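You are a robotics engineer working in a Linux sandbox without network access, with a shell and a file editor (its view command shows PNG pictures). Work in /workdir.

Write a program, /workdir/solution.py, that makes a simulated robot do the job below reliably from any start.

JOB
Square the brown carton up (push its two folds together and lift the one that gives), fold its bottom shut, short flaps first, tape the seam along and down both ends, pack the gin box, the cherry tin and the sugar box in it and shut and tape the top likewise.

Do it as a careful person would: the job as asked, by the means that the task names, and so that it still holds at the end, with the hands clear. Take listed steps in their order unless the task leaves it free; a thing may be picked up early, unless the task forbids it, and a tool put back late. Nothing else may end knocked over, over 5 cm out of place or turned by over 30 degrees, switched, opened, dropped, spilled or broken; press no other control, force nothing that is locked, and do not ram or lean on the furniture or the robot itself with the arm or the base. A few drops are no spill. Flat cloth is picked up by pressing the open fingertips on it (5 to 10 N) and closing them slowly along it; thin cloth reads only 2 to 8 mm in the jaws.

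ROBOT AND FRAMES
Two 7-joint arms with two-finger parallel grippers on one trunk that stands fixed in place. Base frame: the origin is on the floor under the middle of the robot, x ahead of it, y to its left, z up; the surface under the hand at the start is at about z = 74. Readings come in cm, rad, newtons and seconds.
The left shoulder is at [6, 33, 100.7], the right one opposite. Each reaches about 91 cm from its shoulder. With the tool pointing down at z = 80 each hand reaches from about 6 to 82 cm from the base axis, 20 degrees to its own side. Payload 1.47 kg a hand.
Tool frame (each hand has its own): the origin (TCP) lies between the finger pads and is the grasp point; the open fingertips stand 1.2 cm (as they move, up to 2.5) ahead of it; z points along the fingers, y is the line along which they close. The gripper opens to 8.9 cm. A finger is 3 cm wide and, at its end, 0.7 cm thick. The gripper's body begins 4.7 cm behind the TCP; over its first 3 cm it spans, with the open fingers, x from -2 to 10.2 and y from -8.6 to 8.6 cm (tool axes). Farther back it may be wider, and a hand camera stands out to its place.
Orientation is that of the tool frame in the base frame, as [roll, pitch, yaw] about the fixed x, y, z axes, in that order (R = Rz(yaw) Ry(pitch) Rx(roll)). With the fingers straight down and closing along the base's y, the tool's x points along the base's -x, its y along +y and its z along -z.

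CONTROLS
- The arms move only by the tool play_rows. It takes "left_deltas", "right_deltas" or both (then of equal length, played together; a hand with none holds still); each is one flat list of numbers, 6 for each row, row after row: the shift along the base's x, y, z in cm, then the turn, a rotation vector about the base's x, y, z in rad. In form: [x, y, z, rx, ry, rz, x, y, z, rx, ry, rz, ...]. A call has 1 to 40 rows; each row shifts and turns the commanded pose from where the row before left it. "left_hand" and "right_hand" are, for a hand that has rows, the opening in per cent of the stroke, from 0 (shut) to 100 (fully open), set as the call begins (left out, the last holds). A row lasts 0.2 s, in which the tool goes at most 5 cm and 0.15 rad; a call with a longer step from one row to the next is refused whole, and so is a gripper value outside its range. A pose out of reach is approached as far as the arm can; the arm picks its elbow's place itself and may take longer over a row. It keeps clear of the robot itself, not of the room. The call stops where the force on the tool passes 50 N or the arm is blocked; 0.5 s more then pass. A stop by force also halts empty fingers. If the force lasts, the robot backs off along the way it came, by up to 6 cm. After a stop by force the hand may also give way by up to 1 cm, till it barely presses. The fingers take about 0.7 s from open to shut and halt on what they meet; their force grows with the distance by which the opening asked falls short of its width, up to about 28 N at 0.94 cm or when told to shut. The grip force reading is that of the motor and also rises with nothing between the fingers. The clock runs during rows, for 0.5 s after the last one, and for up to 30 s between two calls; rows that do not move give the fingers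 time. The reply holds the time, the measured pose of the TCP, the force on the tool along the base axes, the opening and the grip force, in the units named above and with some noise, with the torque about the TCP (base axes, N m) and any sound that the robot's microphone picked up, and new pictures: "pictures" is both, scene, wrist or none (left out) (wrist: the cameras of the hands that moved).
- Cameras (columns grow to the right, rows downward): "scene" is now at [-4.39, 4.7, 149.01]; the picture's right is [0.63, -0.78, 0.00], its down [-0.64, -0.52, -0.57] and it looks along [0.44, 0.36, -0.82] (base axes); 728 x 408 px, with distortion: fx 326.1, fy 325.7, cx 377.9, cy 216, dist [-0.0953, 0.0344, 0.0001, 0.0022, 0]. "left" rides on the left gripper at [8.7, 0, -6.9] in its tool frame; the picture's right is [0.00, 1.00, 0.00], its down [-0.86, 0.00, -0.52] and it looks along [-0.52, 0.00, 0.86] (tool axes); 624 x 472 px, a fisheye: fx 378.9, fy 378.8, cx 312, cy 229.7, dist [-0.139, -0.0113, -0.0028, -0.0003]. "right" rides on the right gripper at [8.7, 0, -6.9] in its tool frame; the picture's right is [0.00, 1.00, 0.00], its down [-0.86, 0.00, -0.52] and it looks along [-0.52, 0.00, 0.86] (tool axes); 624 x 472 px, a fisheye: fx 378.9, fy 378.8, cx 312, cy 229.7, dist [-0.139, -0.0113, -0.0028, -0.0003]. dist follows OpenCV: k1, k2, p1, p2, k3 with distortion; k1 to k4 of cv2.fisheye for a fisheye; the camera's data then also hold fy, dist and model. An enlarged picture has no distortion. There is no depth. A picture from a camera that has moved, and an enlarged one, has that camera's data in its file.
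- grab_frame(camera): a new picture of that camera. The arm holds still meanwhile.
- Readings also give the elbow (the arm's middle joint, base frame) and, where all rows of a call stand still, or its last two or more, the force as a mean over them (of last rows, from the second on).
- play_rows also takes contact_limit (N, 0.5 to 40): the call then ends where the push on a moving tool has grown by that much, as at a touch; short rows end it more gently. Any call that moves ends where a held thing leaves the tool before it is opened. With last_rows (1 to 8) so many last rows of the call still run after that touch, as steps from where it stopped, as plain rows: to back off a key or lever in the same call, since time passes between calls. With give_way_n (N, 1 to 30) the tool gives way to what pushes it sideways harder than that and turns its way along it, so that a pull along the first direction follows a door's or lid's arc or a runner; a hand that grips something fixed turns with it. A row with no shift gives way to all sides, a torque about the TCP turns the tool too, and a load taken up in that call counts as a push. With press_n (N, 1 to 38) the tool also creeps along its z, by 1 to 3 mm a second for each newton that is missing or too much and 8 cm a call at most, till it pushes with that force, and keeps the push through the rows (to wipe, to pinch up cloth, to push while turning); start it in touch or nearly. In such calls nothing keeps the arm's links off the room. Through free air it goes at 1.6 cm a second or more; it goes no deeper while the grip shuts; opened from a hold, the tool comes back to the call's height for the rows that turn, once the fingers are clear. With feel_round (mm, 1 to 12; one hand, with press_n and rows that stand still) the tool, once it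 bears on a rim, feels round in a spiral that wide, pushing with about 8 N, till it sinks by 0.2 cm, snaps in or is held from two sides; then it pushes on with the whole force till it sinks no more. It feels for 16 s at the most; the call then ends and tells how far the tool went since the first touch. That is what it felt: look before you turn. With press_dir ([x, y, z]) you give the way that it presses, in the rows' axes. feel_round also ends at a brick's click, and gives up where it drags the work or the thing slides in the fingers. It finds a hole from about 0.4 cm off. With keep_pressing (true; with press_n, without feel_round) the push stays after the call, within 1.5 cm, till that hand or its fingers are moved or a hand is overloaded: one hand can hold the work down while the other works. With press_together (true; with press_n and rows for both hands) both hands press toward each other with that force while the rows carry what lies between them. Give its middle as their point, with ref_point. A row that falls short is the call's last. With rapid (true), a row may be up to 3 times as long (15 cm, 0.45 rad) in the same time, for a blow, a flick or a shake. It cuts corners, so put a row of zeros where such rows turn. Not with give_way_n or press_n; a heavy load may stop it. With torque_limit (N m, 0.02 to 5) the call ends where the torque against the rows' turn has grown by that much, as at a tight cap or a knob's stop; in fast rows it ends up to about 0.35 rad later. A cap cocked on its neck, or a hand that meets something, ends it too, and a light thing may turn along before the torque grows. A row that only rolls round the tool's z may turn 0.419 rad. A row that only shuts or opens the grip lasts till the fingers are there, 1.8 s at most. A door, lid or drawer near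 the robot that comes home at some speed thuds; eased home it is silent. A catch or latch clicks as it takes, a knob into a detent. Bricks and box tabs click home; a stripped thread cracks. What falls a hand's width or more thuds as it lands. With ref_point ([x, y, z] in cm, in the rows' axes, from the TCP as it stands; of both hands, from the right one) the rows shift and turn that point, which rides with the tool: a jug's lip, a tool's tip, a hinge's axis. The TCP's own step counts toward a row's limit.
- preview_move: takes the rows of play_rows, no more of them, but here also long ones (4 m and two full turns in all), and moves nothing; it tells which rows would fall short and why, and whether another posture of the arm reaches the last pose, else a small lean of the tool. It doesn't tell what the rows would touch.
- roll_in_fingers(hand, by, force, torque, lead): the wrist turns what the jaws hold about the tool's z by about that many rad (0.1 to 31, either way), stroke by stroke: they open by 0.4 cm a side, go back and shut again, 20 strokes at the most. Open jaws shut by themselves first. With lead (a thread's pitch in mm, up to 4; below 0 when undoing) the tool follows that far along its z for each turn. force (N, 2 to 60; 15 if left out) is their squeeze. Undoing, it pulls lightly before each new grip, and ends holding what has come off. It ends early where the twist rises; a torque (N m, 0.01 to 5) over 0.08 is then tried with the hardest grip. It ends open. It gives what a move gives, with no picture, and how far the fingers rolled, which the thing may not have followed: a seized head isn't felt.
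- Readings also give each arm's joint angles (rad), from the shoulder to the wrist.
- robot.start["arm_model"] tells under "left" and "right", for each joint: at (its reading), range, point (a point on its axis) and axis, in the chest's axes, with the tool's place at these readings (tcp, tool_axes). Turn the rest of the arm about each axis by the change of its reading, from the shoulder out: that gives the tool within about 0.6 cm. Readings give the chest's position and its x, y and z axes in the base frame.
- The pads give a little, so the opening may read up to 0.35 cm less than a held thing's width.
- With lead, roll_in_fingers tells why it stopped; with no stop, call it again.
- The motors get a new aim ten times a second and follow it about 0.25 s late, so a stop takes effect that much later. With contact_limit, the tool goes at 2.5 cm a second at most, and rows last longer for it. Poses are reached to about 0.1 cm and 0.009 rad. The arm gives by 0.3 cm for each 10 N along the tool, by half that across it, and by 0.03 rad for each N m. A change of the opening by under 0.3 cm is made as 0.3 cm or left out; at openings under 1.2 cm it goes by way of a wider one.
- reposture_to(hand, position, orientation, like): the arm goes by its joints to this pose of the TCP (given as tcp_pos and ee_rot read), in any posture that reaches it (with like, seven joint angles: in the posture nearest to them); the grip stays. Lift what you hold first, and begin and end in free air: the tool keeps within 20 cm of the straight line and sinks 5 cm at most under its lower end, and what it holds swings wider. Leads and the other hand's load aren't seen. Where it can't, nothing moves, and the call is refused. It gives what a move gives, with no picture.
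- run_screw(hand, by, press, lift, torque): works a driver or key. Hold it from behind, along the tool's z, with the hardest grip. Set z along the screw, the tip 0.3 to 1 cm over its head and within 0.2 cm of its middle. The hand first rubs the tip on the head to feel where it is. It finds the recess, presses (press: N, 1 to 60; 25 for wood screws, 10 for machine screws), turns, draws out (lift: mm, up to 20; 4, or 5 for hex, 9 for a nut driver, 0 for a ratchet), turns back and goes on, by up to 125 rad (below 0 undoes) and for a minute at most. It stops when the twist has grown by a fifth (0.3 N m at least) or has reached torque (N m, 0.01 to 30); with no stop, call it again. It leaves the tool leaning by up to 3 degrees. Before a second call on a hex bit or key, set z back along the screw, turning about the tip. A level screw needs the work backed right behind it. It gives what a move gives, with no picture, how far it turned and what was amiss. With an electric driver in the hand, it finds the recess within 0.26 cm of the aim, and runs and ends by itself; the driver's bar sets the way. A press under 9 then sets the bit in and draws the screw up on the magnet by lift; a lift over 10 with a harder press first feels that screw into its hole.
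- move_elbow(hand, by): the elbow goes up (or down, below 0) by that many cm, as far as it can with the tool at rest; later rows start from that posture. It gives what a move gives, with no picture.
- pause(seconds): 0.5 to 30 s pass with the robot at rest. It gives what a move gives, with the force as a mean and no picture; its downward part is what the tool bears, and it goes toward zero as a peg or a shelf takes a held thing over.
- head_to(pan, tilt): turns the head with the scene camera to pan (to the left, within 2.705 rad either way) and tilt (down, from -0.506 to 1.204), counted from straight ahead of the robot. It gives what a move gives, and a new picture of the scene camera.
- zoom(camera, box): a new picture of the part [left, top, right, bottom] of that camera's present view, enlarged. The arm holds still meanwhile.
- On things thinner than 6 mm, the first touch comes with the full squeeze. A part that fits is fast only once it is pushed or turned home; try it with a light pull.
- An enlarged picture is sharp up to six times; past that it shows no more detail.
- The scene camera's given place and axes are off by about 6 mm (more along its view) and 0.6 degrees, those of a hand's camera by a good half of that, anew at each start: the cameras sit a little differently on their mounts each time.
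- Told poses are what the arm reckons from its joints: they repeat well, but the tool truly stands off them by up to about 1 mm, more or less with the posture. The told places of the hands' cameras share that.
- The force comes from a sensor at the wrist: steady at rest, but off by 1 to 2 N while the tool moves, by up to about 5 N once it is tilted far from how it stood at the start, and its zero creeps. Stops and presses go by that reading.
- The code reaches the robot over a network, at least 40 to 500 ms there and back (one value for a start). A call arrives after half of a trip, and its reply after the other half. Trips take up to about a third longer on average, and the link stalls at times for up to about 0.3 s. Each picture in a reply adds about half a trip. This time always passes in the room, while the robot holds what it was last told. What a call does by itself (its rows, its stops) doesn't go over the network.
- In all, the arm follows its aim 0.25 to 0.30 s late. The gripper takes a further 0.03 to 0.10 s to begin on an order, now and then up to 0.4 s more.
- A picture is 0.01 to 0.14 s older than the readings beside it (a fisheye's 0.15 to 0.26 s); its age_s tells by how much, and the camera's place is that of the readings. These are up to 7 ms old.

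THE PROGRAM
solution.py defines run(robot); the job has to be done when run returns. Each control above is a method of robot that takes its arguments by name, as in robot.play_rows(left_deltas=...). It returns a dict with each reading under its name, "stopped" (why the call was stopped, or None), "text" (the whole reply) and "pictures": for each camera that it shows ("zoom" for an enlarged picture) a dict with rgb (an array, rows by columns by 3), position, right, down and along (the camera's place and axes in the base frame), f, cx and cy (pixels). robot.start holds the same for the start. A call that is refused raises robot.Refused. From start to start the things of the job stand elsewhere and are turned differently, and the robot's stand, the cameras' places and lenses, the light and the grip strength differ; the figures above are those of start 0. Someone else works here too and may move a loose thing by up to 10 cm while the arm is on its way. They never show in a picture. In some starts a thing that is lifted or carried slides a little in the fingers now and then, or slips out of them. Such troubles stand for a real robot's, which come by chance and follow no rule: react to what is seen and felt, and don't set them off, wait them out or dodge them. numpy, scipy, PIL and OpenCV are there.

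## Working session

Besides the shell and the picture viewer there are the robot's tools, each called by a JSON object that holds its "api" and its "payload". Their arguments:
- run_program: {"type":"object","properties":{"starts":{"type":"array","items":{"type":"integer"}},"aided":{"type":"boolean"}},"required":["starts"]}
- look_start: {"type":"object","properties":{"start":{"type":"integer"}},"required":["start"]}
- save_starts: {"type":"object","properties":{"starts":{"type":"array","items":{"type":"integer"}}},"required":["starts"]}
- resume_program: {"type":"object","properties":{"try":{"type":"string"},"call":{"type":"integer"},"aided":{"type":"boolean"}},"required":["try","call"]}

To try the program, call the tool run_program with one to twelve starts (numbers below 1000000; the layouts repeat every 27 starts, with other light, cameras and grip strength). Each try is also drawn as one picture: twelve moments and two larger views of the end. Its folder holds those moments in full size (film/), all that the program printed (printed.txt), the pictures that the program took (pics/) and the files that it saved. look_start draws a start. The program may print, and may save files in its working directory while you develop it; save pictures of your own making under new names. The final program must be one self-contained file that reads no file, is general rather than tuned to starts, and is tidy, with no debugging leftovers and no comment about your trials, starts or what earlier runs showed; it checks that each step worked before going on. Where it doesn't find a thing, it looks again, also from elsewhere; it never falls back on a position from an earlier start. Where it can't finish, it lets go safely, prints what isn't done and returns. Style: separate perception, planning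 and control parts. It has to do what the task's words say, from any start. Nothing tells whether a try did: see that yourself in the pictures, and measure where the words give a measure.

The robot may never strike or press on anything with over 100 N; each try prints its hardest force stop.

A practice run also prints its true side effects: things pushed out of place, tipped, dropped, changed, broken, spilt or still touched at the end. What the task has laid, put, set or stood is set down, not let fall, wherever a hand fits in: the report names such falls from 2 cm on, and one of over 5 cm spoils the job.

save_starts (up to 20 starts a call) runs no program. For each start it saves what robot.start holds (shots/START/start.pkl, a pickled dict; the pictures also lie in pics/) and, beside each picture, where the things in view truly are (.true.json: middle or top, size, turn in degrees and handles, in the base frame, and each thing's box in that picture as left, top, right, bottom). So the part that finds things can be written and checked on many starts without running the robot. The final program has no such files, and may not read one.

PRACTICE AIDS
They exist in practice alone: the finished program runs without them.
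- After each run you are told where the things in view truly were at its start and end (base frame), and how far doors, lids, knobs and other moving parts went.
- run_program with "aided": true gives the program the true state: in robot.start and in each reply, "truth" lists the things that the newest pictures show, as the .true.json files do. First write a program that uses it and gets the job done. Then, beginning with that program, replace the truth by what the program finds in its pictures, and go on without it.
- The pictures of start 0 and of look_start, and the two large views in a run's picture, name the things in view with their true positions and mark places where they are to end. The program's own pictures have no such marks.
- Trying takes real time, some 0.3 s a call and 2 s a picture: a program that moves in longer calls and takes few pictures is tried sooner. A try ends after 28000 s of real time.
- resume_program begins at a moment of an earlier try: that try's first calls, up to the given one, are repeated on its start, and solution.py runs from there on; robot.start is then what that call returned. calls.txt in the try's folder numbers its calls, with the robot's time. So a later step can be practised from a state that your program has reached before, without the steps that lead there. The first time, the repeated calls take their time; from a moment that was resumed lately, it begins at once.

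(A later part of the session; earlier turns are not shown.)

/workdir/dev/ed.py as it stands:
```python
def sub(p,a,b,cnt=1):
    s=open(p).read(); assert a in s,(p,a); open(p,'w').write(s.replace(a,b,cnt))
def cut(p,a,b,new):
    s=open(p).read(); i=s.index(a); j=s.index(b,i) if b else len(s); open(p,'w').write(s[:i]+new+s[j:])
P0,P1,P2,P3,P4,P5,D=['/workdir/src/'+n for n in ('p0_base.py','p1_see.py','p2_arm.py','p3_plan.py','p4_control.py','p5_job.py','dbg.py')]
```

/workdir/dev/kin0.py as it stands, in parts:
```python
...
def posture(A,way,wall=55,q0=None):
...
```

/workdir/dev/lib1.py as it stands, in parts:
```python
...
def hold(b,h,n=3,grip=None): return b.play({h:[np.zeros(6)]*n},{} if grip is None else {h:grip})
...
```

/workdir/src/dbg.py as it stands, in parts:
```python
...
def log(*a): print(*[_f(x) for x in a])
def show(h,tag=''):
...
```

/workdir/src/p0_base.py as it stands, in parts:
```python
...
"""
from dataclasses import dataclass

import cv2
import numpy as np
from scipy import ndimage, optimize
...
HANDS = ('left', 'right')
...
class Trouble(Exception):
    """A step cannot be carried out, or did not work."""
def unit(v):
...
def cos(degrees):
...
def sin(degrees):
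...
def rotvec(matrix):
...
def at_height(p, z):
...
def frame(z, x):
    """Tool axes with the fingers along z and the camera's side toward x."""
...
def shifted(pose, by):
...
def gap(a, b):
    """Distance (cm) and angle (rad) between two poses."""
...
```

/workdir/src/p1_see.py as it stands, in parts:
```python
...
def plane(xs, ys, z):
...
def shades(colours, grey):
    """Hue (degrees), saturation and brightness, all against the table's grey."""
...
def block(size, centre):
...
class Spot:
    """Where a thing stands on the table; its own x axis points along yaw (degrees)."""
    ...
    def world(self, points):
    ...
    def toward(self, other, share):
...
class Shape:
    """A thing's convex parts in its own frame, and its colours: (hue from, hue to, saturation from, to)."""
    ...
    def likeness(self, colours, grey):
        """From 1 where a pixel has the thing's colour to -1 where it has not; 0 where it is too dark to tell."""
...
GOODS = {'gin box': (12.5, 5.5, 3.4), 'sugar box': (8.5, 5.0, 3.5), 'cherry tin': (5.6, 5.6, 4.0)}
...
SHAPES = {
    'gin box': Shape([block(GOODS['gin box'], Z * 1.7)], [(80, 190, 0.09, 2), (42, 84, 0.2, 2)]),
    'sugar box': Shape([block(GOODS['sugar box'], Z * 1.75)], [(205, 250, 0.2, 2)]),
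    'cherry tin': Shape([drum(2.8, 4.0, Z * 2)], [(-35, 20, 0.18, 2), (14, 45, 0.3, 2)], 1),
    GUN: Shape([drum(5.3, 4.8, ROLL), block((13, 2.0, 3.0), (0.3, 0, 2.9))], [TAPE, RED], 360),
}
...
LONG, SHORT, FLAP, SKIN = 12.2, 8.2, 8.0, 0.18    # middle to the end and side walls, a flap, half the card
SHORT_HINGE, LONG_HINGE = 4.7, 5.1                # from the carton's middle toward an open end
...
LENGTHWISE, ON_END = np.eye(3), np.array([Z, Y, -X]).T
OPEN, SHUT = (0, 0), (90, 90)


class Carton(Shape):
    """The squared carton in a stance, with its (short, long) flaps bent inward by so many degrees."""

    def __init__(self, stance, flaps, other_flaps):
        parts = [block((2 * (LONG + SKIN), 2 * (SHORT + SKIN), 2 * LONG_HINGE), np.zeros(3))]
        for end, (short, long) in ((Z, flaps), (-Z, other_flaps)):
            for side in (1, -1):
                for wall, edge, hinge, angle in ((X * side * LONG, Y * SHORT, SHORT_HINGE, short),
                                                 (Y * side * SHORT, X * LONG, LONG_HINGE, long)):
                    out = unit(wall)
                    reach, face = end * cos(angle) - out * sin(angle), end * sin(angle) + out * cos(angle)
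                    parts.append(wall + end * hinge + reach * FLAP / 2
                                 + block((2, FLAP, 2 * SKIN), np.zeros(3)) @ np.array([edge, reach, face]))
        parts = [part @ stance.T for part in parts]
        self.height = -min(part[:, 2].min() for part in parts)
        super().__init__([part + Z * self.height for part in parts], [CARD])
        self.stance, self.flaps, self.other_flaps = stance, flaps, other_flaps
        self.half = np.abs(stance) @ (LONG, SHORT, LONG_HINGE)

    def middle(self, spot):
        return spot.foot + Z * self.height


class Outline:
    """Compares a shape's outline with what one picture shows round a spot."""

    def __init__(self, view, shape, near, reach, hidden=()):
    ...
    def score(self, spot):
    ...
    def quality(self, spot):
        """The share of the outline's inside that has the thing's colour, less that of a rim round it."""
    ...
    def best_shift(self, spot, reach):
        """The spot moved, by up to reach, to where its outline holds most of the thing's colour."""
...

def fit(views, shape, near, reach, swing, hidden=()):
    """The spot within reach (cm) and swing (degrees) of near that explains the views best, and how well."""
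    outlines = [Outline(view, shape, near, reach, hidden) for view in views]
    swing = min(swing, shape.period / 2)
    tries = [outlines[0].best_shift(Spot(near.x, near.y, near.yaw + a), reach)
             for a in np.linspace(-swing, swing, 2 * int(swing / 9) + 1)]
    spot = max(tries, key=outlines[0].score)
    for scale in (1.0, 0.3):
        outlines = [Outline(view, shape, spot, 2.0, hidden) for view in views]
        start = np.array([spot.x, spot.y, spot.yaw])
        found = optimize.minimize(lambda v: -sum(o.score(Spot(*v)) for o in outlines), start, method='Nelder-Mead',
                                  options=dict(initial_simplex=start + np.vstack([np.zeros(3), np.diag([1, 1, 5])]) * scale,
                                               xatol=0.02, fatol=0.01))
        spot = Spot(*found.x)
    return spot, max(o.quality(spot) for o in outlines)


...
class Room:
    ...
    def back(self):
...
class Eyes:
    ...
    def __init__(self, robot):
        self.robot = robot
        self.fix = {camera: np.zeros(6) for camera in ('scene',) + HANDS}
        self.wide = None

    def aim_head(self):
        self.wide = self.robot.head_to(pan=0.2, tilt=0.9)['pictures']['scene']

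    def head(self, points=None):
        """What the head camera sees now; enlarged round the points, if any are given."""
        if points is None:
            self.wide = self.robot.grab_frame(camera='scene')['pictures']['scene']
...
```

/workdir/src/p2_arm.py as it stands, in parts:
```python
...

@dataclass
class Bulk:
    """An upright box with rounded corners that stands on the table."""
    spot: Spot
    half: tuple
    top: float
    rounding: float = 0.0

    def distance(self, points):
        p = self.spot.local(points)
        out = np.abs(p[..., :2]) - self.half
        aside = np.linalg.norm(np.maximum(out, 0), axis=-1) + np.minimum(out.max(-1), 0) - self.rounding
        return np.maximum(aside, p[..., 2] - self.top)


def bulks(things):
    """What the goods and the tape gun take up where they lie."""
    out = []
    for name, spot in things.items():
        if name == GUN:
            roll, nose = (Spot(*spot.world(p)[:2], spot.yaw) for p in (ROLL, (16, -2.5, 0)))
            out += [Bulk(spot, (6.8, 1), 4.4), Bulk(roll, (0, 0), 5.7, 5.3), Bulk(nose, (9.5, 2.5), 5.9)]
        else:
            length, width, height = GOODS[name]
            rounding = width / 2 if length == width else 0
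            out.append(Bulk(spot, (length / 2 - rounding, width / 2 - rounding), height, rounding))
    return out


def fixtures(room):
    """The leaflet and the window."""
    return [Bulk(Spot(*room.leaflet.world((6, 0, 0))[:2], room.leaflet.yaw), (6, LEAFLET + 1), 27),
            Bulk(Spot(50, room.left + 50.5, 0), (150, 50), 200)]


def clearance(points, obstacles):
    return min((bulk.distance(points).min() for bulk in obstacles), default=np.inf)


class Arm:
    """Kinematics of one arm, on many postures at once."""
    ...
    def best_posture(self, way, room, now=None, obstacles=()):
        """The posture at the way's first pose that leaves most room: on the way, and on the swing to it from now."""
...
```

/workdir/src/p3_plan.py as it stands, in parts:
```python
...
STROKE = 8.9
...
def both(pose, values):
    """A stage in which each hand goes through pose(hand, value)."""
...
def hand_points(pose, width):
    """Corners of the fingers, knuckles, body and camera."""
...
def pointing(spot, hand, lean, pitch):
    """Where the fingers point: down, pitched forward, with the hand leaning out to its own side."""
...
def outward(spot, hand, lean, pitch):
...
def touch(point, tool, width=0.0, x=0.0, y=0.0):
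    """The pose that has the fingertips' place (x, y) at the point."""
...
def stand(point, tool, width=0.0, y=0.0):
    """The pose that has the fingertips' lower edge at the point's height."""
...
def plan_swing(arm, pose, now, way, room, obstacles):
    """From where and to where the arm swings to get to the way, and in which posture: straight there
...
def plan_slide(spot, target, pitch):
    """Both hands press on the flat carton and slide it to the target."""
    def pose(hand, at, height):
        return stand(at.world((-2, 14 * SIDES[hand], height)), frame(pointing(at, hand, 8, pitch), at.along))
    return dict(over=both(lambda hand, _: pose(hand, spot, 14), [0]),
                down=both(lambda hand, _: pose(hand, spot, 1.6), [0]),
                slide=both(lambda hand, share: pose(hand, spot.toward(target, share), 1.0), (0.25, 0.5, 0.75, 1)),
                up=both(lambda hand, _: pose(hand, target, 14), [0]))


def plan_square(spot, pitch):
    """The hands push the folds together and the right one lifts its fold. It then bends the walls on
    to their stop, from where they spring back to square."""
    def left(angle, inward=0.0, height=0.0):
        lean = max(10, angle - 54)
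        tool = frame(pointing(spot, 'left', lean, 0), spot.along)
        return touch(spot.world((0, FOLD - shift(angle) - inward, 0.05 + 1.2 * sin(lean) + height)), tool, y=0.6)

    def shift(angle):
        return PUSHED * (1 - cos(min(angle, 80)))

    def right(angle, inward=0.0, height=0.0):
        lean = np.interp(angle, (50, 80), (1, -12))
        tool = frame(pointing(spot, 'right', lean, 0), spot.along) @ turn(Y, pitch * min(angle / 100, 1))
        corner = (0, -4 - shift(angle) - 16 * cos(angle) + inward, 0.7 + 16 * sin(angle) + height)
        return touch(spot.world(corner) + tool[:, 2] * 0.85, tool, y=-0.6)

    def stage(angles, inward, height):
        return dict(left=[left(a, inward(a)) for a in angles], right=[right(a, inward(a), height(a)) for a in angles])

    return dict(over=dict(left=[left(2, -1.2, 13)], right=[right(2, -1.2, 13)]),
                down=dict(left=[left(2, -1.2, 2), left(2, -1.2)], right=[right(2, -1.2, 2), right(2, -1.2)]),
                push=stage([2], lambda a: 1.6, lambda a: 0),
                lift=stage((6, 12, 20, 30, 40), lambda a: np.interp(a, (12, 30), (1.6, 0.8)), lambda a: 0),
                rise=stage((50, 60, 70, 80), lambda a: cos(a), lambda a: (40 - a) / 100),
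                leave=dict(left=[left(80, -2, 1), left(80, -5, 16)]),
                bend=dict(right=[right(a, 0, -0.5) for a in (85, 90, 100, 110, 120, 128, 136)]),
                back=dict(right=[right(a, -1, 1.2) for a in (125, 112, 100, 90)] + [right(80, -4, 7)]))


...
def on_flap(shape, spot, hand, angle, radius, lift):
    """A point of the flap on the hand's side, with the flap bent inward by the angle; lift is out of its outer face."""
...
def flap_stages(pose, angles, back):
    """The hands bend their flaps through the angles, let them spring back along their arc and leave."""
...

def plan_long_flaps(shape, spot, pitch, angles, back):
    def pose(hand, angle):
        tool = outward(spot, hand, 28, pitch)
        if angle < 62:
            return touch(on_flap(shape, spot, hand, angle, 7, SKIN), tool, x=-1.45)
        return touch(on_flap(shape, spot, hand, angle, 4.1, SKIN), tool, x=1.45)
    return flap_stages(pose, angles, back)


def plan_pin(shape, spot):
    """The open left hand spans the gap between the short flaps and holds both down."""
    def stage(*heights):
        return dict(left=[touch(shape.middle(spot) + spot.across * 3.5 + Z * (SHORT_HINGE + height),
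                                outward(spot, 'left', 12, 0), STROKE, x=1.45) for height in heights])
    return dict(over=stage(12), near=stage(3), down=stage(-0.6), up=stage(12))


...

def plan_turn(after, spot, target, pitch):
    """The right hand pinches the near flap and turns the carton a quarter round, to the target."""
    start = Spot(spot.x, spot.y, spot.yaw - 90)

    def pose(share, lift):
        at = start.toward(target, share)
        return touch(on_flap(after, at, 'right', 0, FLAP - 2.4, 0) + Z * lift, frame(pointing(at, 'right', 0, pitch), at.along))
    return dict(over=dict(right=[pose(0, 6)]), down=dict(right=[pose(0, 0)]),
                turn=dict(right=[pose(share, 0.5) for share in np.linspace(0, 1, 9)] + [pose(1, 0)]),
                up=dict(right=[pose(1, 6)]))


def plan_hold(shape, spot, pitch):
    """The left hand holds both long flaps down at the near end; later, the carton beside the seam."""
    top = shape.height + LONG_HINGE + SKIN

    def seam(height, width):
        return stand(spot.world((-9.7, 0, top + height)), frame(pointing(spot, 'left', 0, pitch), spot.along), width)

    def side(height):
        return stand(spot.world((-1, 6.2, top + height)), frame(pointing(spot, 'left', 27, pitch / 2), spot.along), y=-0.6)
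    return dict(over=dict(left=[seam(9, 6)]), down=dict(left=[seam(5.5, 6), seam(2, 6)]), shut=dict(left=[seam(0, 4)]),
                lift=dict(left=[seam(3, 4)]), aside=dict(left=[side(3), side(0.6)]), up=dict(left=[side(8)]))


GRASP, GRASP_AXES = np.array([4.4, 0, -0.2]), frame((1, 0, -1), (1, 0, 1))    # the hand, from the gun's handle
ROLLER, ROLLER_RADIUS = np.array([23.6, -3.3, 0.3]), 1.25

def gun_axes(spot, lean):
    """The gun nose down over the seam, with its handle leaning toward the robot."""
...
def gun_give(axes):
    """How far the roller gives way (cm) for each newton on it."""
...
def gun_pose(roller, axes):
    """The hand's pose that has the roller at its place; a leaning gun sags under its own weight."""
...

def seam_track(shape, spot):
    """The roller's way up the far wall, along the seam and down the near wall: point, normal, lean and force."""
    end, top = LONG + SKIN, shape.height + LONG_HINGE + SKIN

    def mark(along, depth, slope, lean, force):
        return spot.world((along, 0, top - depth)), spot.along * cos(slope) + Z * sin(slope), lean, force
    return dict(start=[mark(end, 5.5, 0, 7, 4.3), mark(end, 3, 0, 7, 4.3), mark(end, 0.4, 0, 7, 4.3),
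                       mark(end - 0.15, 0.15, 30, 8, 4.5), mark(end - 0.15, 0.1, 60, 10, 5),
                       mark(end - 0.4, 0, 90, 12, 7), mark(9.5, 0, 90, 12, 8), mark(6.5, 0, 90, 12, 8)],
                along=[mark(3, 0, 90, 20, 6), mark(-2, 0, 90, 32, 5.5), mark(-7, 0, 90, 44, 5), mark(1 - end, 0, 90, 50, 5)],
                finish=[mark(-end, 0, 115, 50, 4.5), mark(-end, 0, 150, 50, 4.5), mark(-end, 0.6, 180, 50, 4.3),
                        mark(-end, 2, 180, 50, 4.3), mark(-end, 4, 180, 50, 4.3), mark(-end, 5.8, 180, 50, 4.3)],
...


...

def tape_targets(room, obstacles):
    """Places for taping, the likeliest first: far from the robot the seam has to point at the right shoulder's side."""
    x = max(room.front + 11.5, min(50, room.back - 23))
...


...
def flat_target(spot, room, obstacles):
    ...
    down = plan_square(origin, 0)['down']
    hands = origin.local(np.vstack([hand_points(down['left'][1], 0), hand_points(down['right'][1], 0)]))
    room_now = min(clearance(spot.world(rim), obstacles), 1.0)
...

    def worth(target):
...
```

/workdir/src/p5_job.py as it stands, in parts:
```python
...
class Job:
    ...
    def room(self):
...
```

View /workdir/pics/a.png

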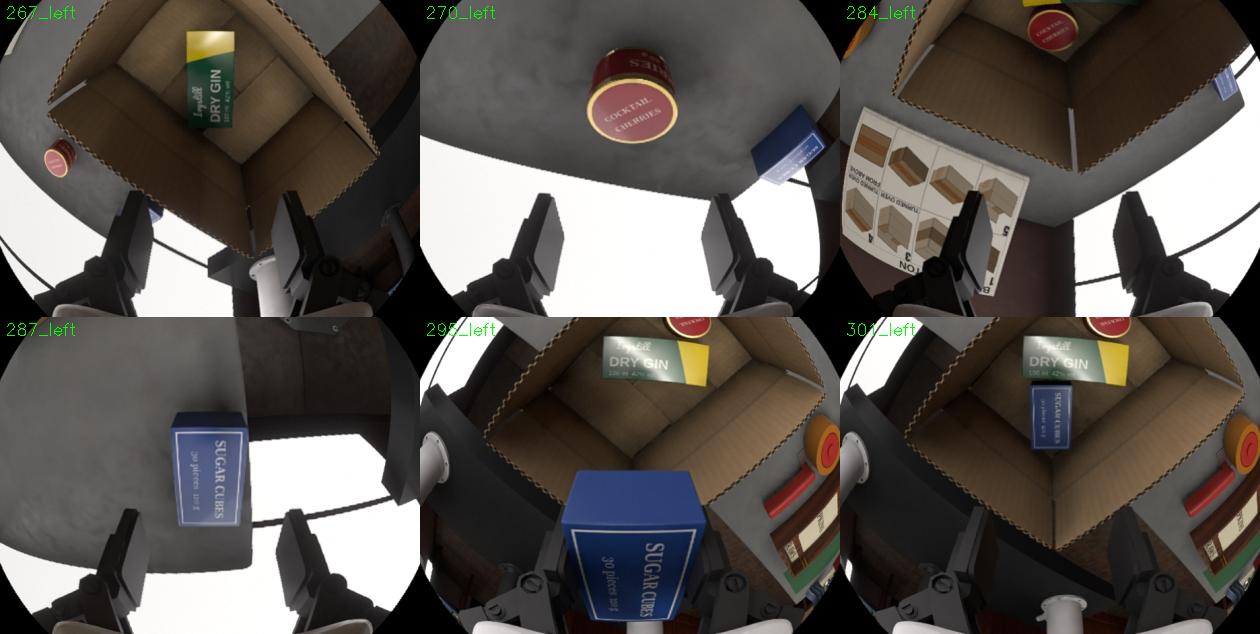

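```bash
cd /workdir; cp -r src dev/src_048; python3 - <<'E'
exec(open('/workdir/dev/ed.py').read())
# ---------------- perception
sub(P1,"OPEN, SHUT = (0, 0), (90, 90)\n","""# How far an end's flaps are bent inward: the left and the right short one, the left and the right long one.
OPEN, SHORTS_FOLDED, ONE_LONG_FOLDED = (0, 0, 0, 0), (90, 90, 0, 0), (90, 90, 0, 49)
FOLDED, SHUT = (90, 90, 49, 49), (90, 90, 90, 90)
""")
cut(P1,'    """The squared carton in a stance','        parts = [part @ stance.T','''    """The squared carton in a stance, with the flaps of the end being worked on and those of its other end."""

    def __init__(self, stance, flaps, other_flaps):
        parts = [block((2 * (LONG + SKIN), 2 * (SHORT + SKIN), 2 * LONG_HINGE), np.zeros(3))]
        walls = [(X * side * LONG, Y * SHORT, SHORT_HINGE) for side in (1, -1)]
        walls += [(Y * side * SHORT, X * LONG, LONG_HINGE) for side in (1, -1)]
        for end, angles in ((Z, flaps), (-Z, other_flaps)):
            for (wall, edge, hinge), angle in zip(walls, angles):
                out = unit(wall)
                reach, face = end * cos(angle) - out * sin(angle), end * sin(angle) + out * cos(angle)
                parts.append(wall + end * hinge + reach * FLAP / 2
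                             + block((2, FLAP, 2 * SKIN), np.zeros(3)) @ np.array([edge, reach, face]))
''')
sub(P1,"""        self.half = np.abs(stance) @ (LONG, SHORT, LONG_HINGE)

    def middle(self, spot):
        return spot.foot + Z * self.height
""","""        self.half = np.abs(stance) @ (LONG, SHORT, LONG_HINGE)
        self.top = self.height + LONG_HINGE + SKIN    # of the shut flaps

    def middle(self, spot):
        return spot.foot + Z * self.height

    def with_flaps(self, flaps):
        return Carton(self.stance, flaps, self.other_flaps)
""")
sub(P1,"""def fit(views, shape, near, reach, swing, hidden=()):
    \"\"\"The spot within reach (cm) and swing (degrees) of near that explains the views best, and how well.\"\"\"
    outlines = [Outline(view, shape, near, reach, hidden) for view in views]
    swing = min(swing, shape.period / 2)
    tries = [outlines[0].best_shift(Spot(near.x, near.y, near.yaw + a), reach)
             for a in np.linspace(-swing, swing, 2 * int(swing / 9) + 1)]
    spot = max(tries, key=outlines[0].score)
    for scale in (1.0, 0.3):
        outlines = [Outline(view, shape, spot, 2.0, hidden) for view in views]
        start = np.array([spot.x, spot.y, spot.yaw])
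        found = optimize.minimize(lambda v: -sum(o.score(Spot(*v)) for o in outlines), start, method='Nelder-Mead',
                                  options=dict(initial_simplex=start + np.vstack([np.zeros(3), np.diag([1, 1, 5])]) * scale,
                                               xatol=0.02, fatol=0.01))
        spot = Spot(*found.x)
    return spot, max(o.quality(spot) for o in outlines)
""","""@dataclass
class Match:
    spot: Spot
    quality: float    # 1 where the outline fits perfectly
    cover: float      # how much of the picture it explains


def fit(view, shape, near, reach, swing, hidden=()):
    \"\"\"The spot within reach (cm) and swing (degrees) of near at which the shape explains the view best.\"\"\"
    outline, swing = Outline(view, shape, near, reach, hidden), min(swing, shape.period / 2)
    spot = max((outline.best_shift(Spot(near.x, near.y, near.yaw + a), reach)
                for a in np.linspace(-swing, swing, 2 * int(swing / 9) + 1)), key=outline.score)
    for scale in (1.0, 0.3):
        outline, start = Outline(view, shape, spot, 2.0, hidden), np.array([spot.x, spot.y, spot.yaw])
        simplex = start + np.vstack([np.zeros(3), np.diag([1, 1, 5])]) * scale
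        spot = Spot(*optimize.minimize(lambda v: -outline.score(Spot(*v)), start, method='Nelder-Mead',
                                       options=dict(initial_simplex=simplex, xatol=0.02, fatol=0.01)).x)
    return Match(spot, outline.quality(spot), outline.score(spot) / outline.depth ** 2)


def share_seen(view, name, spot, height):
    \"\"\"The share of a good's top that shows its colours, if it stands at the spot, that high over the table.\"\"\"
    length, width, tall = GOODS[name]
    top = plane(np.linspace(-0.35, 0.35, 12) * length, np.linspace(-0.35, 0.35, 12) * width, height + tall)
    colours = Shape([], SHAPES[name].colours[:1])
    return float((colours.likeness(view.colours(spot.world(top)), view.grey) > 0).mean())


def taped_share(view, shape, spot):
    \"\"\"The shares of the seam, and of the near wall just under it, that are deeper in colour than the card beside.\"\"\"
    def share(track):
        points = spot.world([[(along, across, z) for across in (-6, -5, 5, 6, -1, 0, 1)] for along, z in track])
        saturation = shades(view.colours(points), view.grey)[1]
        log('tape contrast', np.median(saturation[:, 4:], 1) - np.median(saturation[:, :4], 1))
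        return float((np.median(saturation[:, 4:], 1) - np.median(saturation[:, :4], 1) > 0.08).mean())
    return (share([(along, shape.top) for along in range(-11, 12, 2)]),
            share([(-LONG - SKIN, shape.top - depth) for depth in (1.5, 2.2, 2.9, 3.6)]))
""")
sub(P1,"""        self.wide = None

    def aim_head(self):
        self.wide = self.robot.head_to(pan=0.2, tilt=0.9)['pictures']['scene']
""","""        self.wide = None
        self.head_poses = cycle([(0.2, 0.9), (0.4, 0.8), (0.0, 1.0)])

    def turn_head(self):
        \"\"\"Points the head at the table, each time a little differently.\"\"\"
        pan, tilt = next(self.head_poses)
        self.wide = self.robot.head_to(pan=pan, tilt=tilt)['pictures']['scene']
""")
sub(P0,"from dataclasses import dataclass\n","from dataclasses import dataclass\nfrom functools import partial\nfrom itertools import cycle\n")
# ---------------- planning
sub(P3,"""                down=both(lambda hand, _: pose(hand, spot, 1.6), [0]),""","""                near=both(lambda hand, _: pose(hand, spot, 5), [0]),
                down=both(lambda hand, _: pose(hand, spot, 1.4), [0]),""")
sub(P3,"""                down=dict(left=[left(2, -1.2, 2), left(2, -1.2)], right=[right(2, -1.2, 2), right(2, -1.2)]),""",
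"""                near=dict(left=[left(2, -1.2, 4.5)], right=[right(2, -1.2, 4.5)]),
                down=dict(left=[left(2, -1.2)], right=[right(2, -1.2)]),""")
sub(P3,"hand_points(down['left'][1], 0), hand_points(down['right'][1], 0)","hand_points(down['left'][0], 0), hand_points(down['right'][0], 0)")
cut(P3,"def plan_long_flaps(","def plan_pin(",'''def plan_long_flaps(shape, spot, pitch):
    def pose(hand, angle):
        tool = outward(spot, hand, 28, pitch)
        if angle < 62:
            return touch(on_flap(shape, spot, hand, angle, 7, SKIN), tool, x=-1.45)
        return touch(on_flap(shape, spot, hand, angle, 4.1, SKIN), tool, x=1.45)
    return flap_stages(pose, (-18, 0, 15, 30, 45, 61.9, 75, 90, 98), (80, 61.9, 45, 30))


''')
cut(P3,"def plan_turn(","def plan_hold(",'''def plan_turn(shape, spot, target, pitch):
    """The right hand pinches the flap that is to end on the right and turns the carton to the target."""
    def pose(share, lift):
        at = spot.toward(target, share)
        tool = frame(pointing(at, 'right', 0, pitch), at.along)
        return touch(on_flap(shape, at, 'right', 0, FLAP - 2.4, 0) + Z * lift, tool)
    return dict(over=dict(right=[pose(0, 6)]), down=dict(right=[pose(0, 0)]),
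                turn=dict(right=[pose(share, 0.5) for share in np.linspace(0, 1, 9)] + [pose(1, 0)]),
                up=dict(right=[pose(1, 6)]))


''')
sub(P3,"""    top = shape.height + LONG_HINGE + SKIN

    def seam(height, width):
        return stand(spot.world((-9.7, 0, top + height)), frame(pointing(spot, 'left', 0, pitch), spot.along), width)

    def side(height):
        return stand(spot.world((-1, 6.2, top + height)), frame(pointing(spot, 'left', 27, pitch / 2), spot.along), y=-0.6)
""","""    def seam(height, width):
        tool = frame(pointing(spot, 'left', 0, pitch), spot.along)
        return stand(spot.world((-9.7, 0, shape.top + height)), tool, width)

    def side(height):
        tool = frame(pointing(spot, 'left', 27, pitch / 2), spot.along)
        return stand(spot.world((-1, 6.2, shape.top + height)), tool, y=-0.6)
""")
sub(P3,"np.array([23.6, -3.3, 0.3]), 1.25","np.array([23.6, -3.3, 0.3]), 1.1")
cut(P3,"def seam_track(","def tape_targets(",'''@dataclass
class Mark:
    """A place on the roller's way: the card's point and normal, the gun's axes and how hard it presses."""
    point: np.ndarray
    normal: np.ndarray
    axes: np.ndarray
    force: float

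    def hovering(self, off, by=np.zeros(3)):
        return gun_pose(self.point + self.normal * (ROLLER_RADIUS + off) + by, self.axes)

    def pressing(self, error):
        return self.hovering(0, error - gun_give(self.axes) @ self.normal * self.force)


def seam_track(shape, spot):
    """The roller's way up the far wall, along the seam and down the near wall, where the gun tilts to cut."""
    end = LONG + SKIN

    def mark(along, depth, slope, lean, force):
        return Mark(spot.world((along, 0, shape.top - depth)), spot.along * cos(slope) + Z * sin(slope),
                    gun_axes(spot, lean), force)
    return dict(far_wall=[mark(end, depth, 0, 7, 4.3) for depth in (5.4, 3, 0.7)],
                far_edge=[mark(end, 0.3, 0, 7, 4.3), mark(end - 0.25, 0.2, 30, 8, 4.5), mark(end - 0.25, 0.15, 60, 10, 5)],
                start=[mark(end - 0.6, 0, 90, 12, 7), mark(9.5, 0, 90, 12, 8), mark(6.5, 0, 90, 12, 8)],
                seam=[mark(3, 0, 90, 20, 6), mark(-2, 0, 90, 32, 5.5), mark(-7, 0, 90, 44, 5), mark(1 - end, 0, 90, 50, 5)],
                near_edge=[mark(0.1 - end, 0.05, 100, 50, 5), mark(0.1 - end, 0.1, 125, 50, 4.5),
                           mark(0.1 - end, 0.1, 150, 50, 4.5), mark(-end, 0.2, 175, 50, 4.3)],
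                near_wall=[mark(-end, depth, 180, 50, 4.3) for depth in (0.8, 2.2, 3.8, 5.4)],
                cut=[mark(-end, 5.2, 180, lean, 3.2) for lean in (45, 42, 39, 36, 33)]
                + [mark(-end, 4.6, 180, lean, 4.3) for lean in (42, 37, 32, 28)])


def plan_gun(gun, shape, spot, room):
    """The right hand takes the tape gun up, carries it along the seam and brings it back."""
    def lying(height):
        return gun.world(GRASP + Z * (2.9 + height)), np.column_stack([gun.along, gun.across, Z]) @ GRASP_AXES

    track = seam_track(shape, spot)
    first, last = track['far_wall'][0], track['cut'][2]
    aside = spot.across * -15
    drawn = shifted(lying(22), X * min(0, room.back - 24 - lying(0)[0][0]))
    stages = dict(over=[lying(10)], near=[lying(6)], down=[lying(0.6)], lift=[lying(3), lying(10), drawn],
                  slanted=[track['near_wall'][-1].hovering(-10, aside + Z * 16)], upright=[first.hovering(-4, aside + Z * 11)],
                  above=[first.hovering(2, Z * 8)], enter=[first.hovering(1.5, Z * 4), first.hovering(1.0)],
                  tape=[mark.hovering(0) for mark in (track['start'][0], track['seam'][0], track['seam'][-1], last)],
                  leave=[last.hovering(2.5), last.hovering(2.5, Z * 12), last.hovering(-10, aside + Z * 12)],
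                  home=[drawn, lying(10), lying(6)], lay=[lying(0.9)])
    return {name: dict(right=way) for name, way in stages.items()}


''')
E
cat > src/p4_control.py <<'E'
# ================================================================ control

class Hands:
    """Moves the two hands and keeps track of the poses that they are told to hold."""

    def __init__(self, robot):
        self.robot, self.reply = robot, robot.start
        self.arms = {hand: Arm(robot.start, hand) for hand in HANDS}
        self.aim = {hand: self.pose(hand) for hand in HANDS}
        self.room = Room(front=20.0, left=max(45.0, self.pose('left')[0][1] + 8), leaflet=Spot(62, 15, 0))
        self.sounds = ''

    def pose(self, hand):
        return (np.array(self.reply[hand + '_tcp_pos'], float),
                Rotation.from_euler('xyz', self.reply[hand + '_ee_rot']).as_matrix())

    def force(self, hand):
        return np.array(self.reply[hand + '_wrist_force'], float)

    def forces(self):
        return {hand: self.force(hand) for hand in HANDS}

    def width(self, hand):
        return self.reply[hand + '_gripper_width']

    def joints(self, hand):
        return np.array(self.reply[hand + '_joint angles'], float)

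    def balls(self):
        """Balls that hold both arms as they stand."""
        return [ball for hand, arm in self.arms.items() for centres, radii in arm.balls(self.joints(hand)[None])
                for ball in zip(centres[0], radii + 1)]

    def heard(self, sound):
        """Whether the sound came since this was last asked."""
        sounds, self.sounds = self.sounds, ''
        return sound in sounds

    def call(self, control, **arguments):
        try:
            self.reply = getattr(self.robot, control)(**arguments)
        except self.robot.Refused as refusal:
            raise Trouble(f'a move was refused: {refusal}')
        self.sounds += ' '.join(line for line in self.reply['text'].split('\n') if 'heard' in line)

    def wait(self, seconds):
        self.call('pause', seconds=seconds)

    def rows(self, ways, step, turn_step):
        """Cuts the ways into rows, as many for one hand as for the other."""
        now, rows = dict(self.aim), {hand: [] for hand in ways}
        for poses in zip(*ways.values()):
            deltas = {hand: np.r_[pose[0] - now[hand][0], rotvec(pose[1] @ now[hand][1].T)]
                      for hand, pose in zip(ways, poses)}
            count = max(max(np.linalg.norm(d[:3]) / step, np.linalg.norm(d[3:]) / turn_step) for d in deltas.values())
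            count = max(1, int(np.ceil(count - 1e-6)))
            for hand, pose in zip(ways, poses):
                rows[hand] += [deltas[hand] / count] * count
                now[hand] = pose
        return rows

    def move(self, ways, step=3.0, turn_step=0.14, rest=0, grip=None, **options):
        """The hands go through their lists of poses in step. False if a touch ended the move."""
        rows = {hand: np.array(r + [np.zeros(6)] * rest) for hand, r in self.rows(ways, step, turn_step).items()}
        for hand, width in (grip or {}).items():
            options[hand + '_hand'] = float(np.clip(width / STROKE * 100, 0, 100))
        for first in range(0, len(next(iter(rows.values()))), 40):
            part = {hand + '_deltas': r[first:first + 40].ravel().round(5).tolist() for hand, r in rows.items()}
            self.call('play_rows', **part, **options)
            stopped = self.reply['stopped'] or ('out of reach' if 'commanded pose' in self.reply['text'] else None)
            if stopped:
                self.aim = {hand: self.pose(hand) for hand in HANDS}
                log('STOP', self.reply['stopped'] or self.reply['text'][-400:]); show(self, 'at')
                if 'as much as was asked' in stopped:
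                    return False
                raise Trouble(f'a move did not get to its end: {stopped}')
        self.aim.update({hand: way[-1] for hand, way in ways.items()})
        return True

    def ease(self, ways, limit=8, slack=0.5, **options):
        """Goes slowly, and no further than to something that is in the way; that may lie slack from the end."""
        if not self.move(ways, contact_limit=limit, **options):
            if max(gap(self.aim[hand], way[-1])[0] for hand, way in ways.items()) > slack:
                raise Trouble('something is in the way of a hand')

    def grip(self, hand, width):
        """Opens or shuts the fingers where they are; gives the opening that they reach."""
        self.move({hand: [self.aim[hand]]}, grip={hand: width}, rest=4)
        return self.width(hand)

    def press(self, hands, way, force, reach, zero=None):
        """Steps along the way till each hand pushes with the force; gives how far each went."""
        zero, gone = zero or self.forces(), dict.fromkeys(hands, 0.0)
        while True:
            missing = {hand: force + (self.force(hand) - zero[hand]) @ way for hand in hands}
            steps = {hand: min(lack / 28, 0.3) if lack > 1.5 else 0.0 for hand, lack in missing.items()}
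            if not any(steps.values()):
                return gone
            gone = {hand: gone[hand] + steps[hand] for hand in hands}
            if max(gone.values()) > reach:
                raise Trouble('there was nothing to press on')
            self.move({hand: [shifted(self.aim[hand], way * steps[hand])] for hand in hands})

    def drag(self, ways, force):
        """Presses down with the force and goes along the level ways."""
        zero = self.forces()
        for poses in zip(*ways.values()):
            self.press(ways, -Z, force, 2.0, zero)
            self.move({hand: [(at_height(place, self.aim[hand][0][2]), tool)]
                       for hand, (place, tool) in zip(ways, poses)}, step=1.2)
            show(self, 'drag')

    def margin(self, ways):
        """The least free room (cm) that the arms have on the ways, each in its best posture."""
        return min(self.arms[hand].best_posture(way, self.room)[0] for hand, way in ways.items())

    def swing(self, hand, way, obstacles):
        """Goes by the joints to the way's first pose, in a posture from which the whole way can be followed."""
        margin, start, end, q = plan_swing(self.arms[hand], self.aim[hand], self.joints(hand), way, self.room, obstacles)
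        swung(hand, margin, q, start[0][2] - self.aim[hand][0][2], end[0][2] - way[0][0][2])
        if margin < -3:
            raise Trouble(f'the {hand} arm has no posture for its next move')
        if gap(start, self.aim[hand])[0] > 0.1:
            self.move({hand: [start]}, step=4)
        self.call('reposture_to', hand=hand, position=end[0].tolist(), like=q.tolist(),
                  orientation=Rotation.from_matrix(end[1]).as_euler('xyz').tolist())
        self.aim[hand] = self.pose(hand)
        if self.reply['stopped']:
            raise Trouble(f'a move did not get to its end: {self.reply["stopped"]}')
        if gap(end, way[0])[0] > 0.1:
            self.move({hand: way[:1]}, step=4)


class Roller:
    """Rolls the tape gun along marks with their forces, and learns from these how far off the roller is."""

    def __init__(self, hands, weights):
        self.hands, self.error = hands, np.zeros(3)
        self.weights = weights    # (the gun's axes, the force read in free air) for two leans

    def force(self, axes):
        (first, first_force), (last, last_force) = self.weights
        share = (axes[2, 1] - first[2, 1]) / (last[2, 1] - first[2, 1])
        return self.hands.force('right') - first_force - (last_force - first_force) * share

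    def run(self, marks):
        self.hands.move(dict(right=[mark.pressing(self.error) for mark in marks]), step=0.8, turn_step=0.06)
        rolled(self, marks[-1])

    def feel(self, marks):
        """Stops at each mark till the roller presses as it should. False if it never did at one of them."""
        return all([any(self.adjust(mark) for _ in range(8)) for mark in marks])

    def adjust(self, mark):
        self.run([mark])
        lack = mark.force - self.force(mark.axes) @ mark.normal
        self.error = self.error - mark.normal * 0.7 * lack * (mark.normal @ gun_give(mark.axes) @ mark.normal)
        return -0.4 * mark.force < lack < mark.force - 3.6


E
```

```text
(no output)
```

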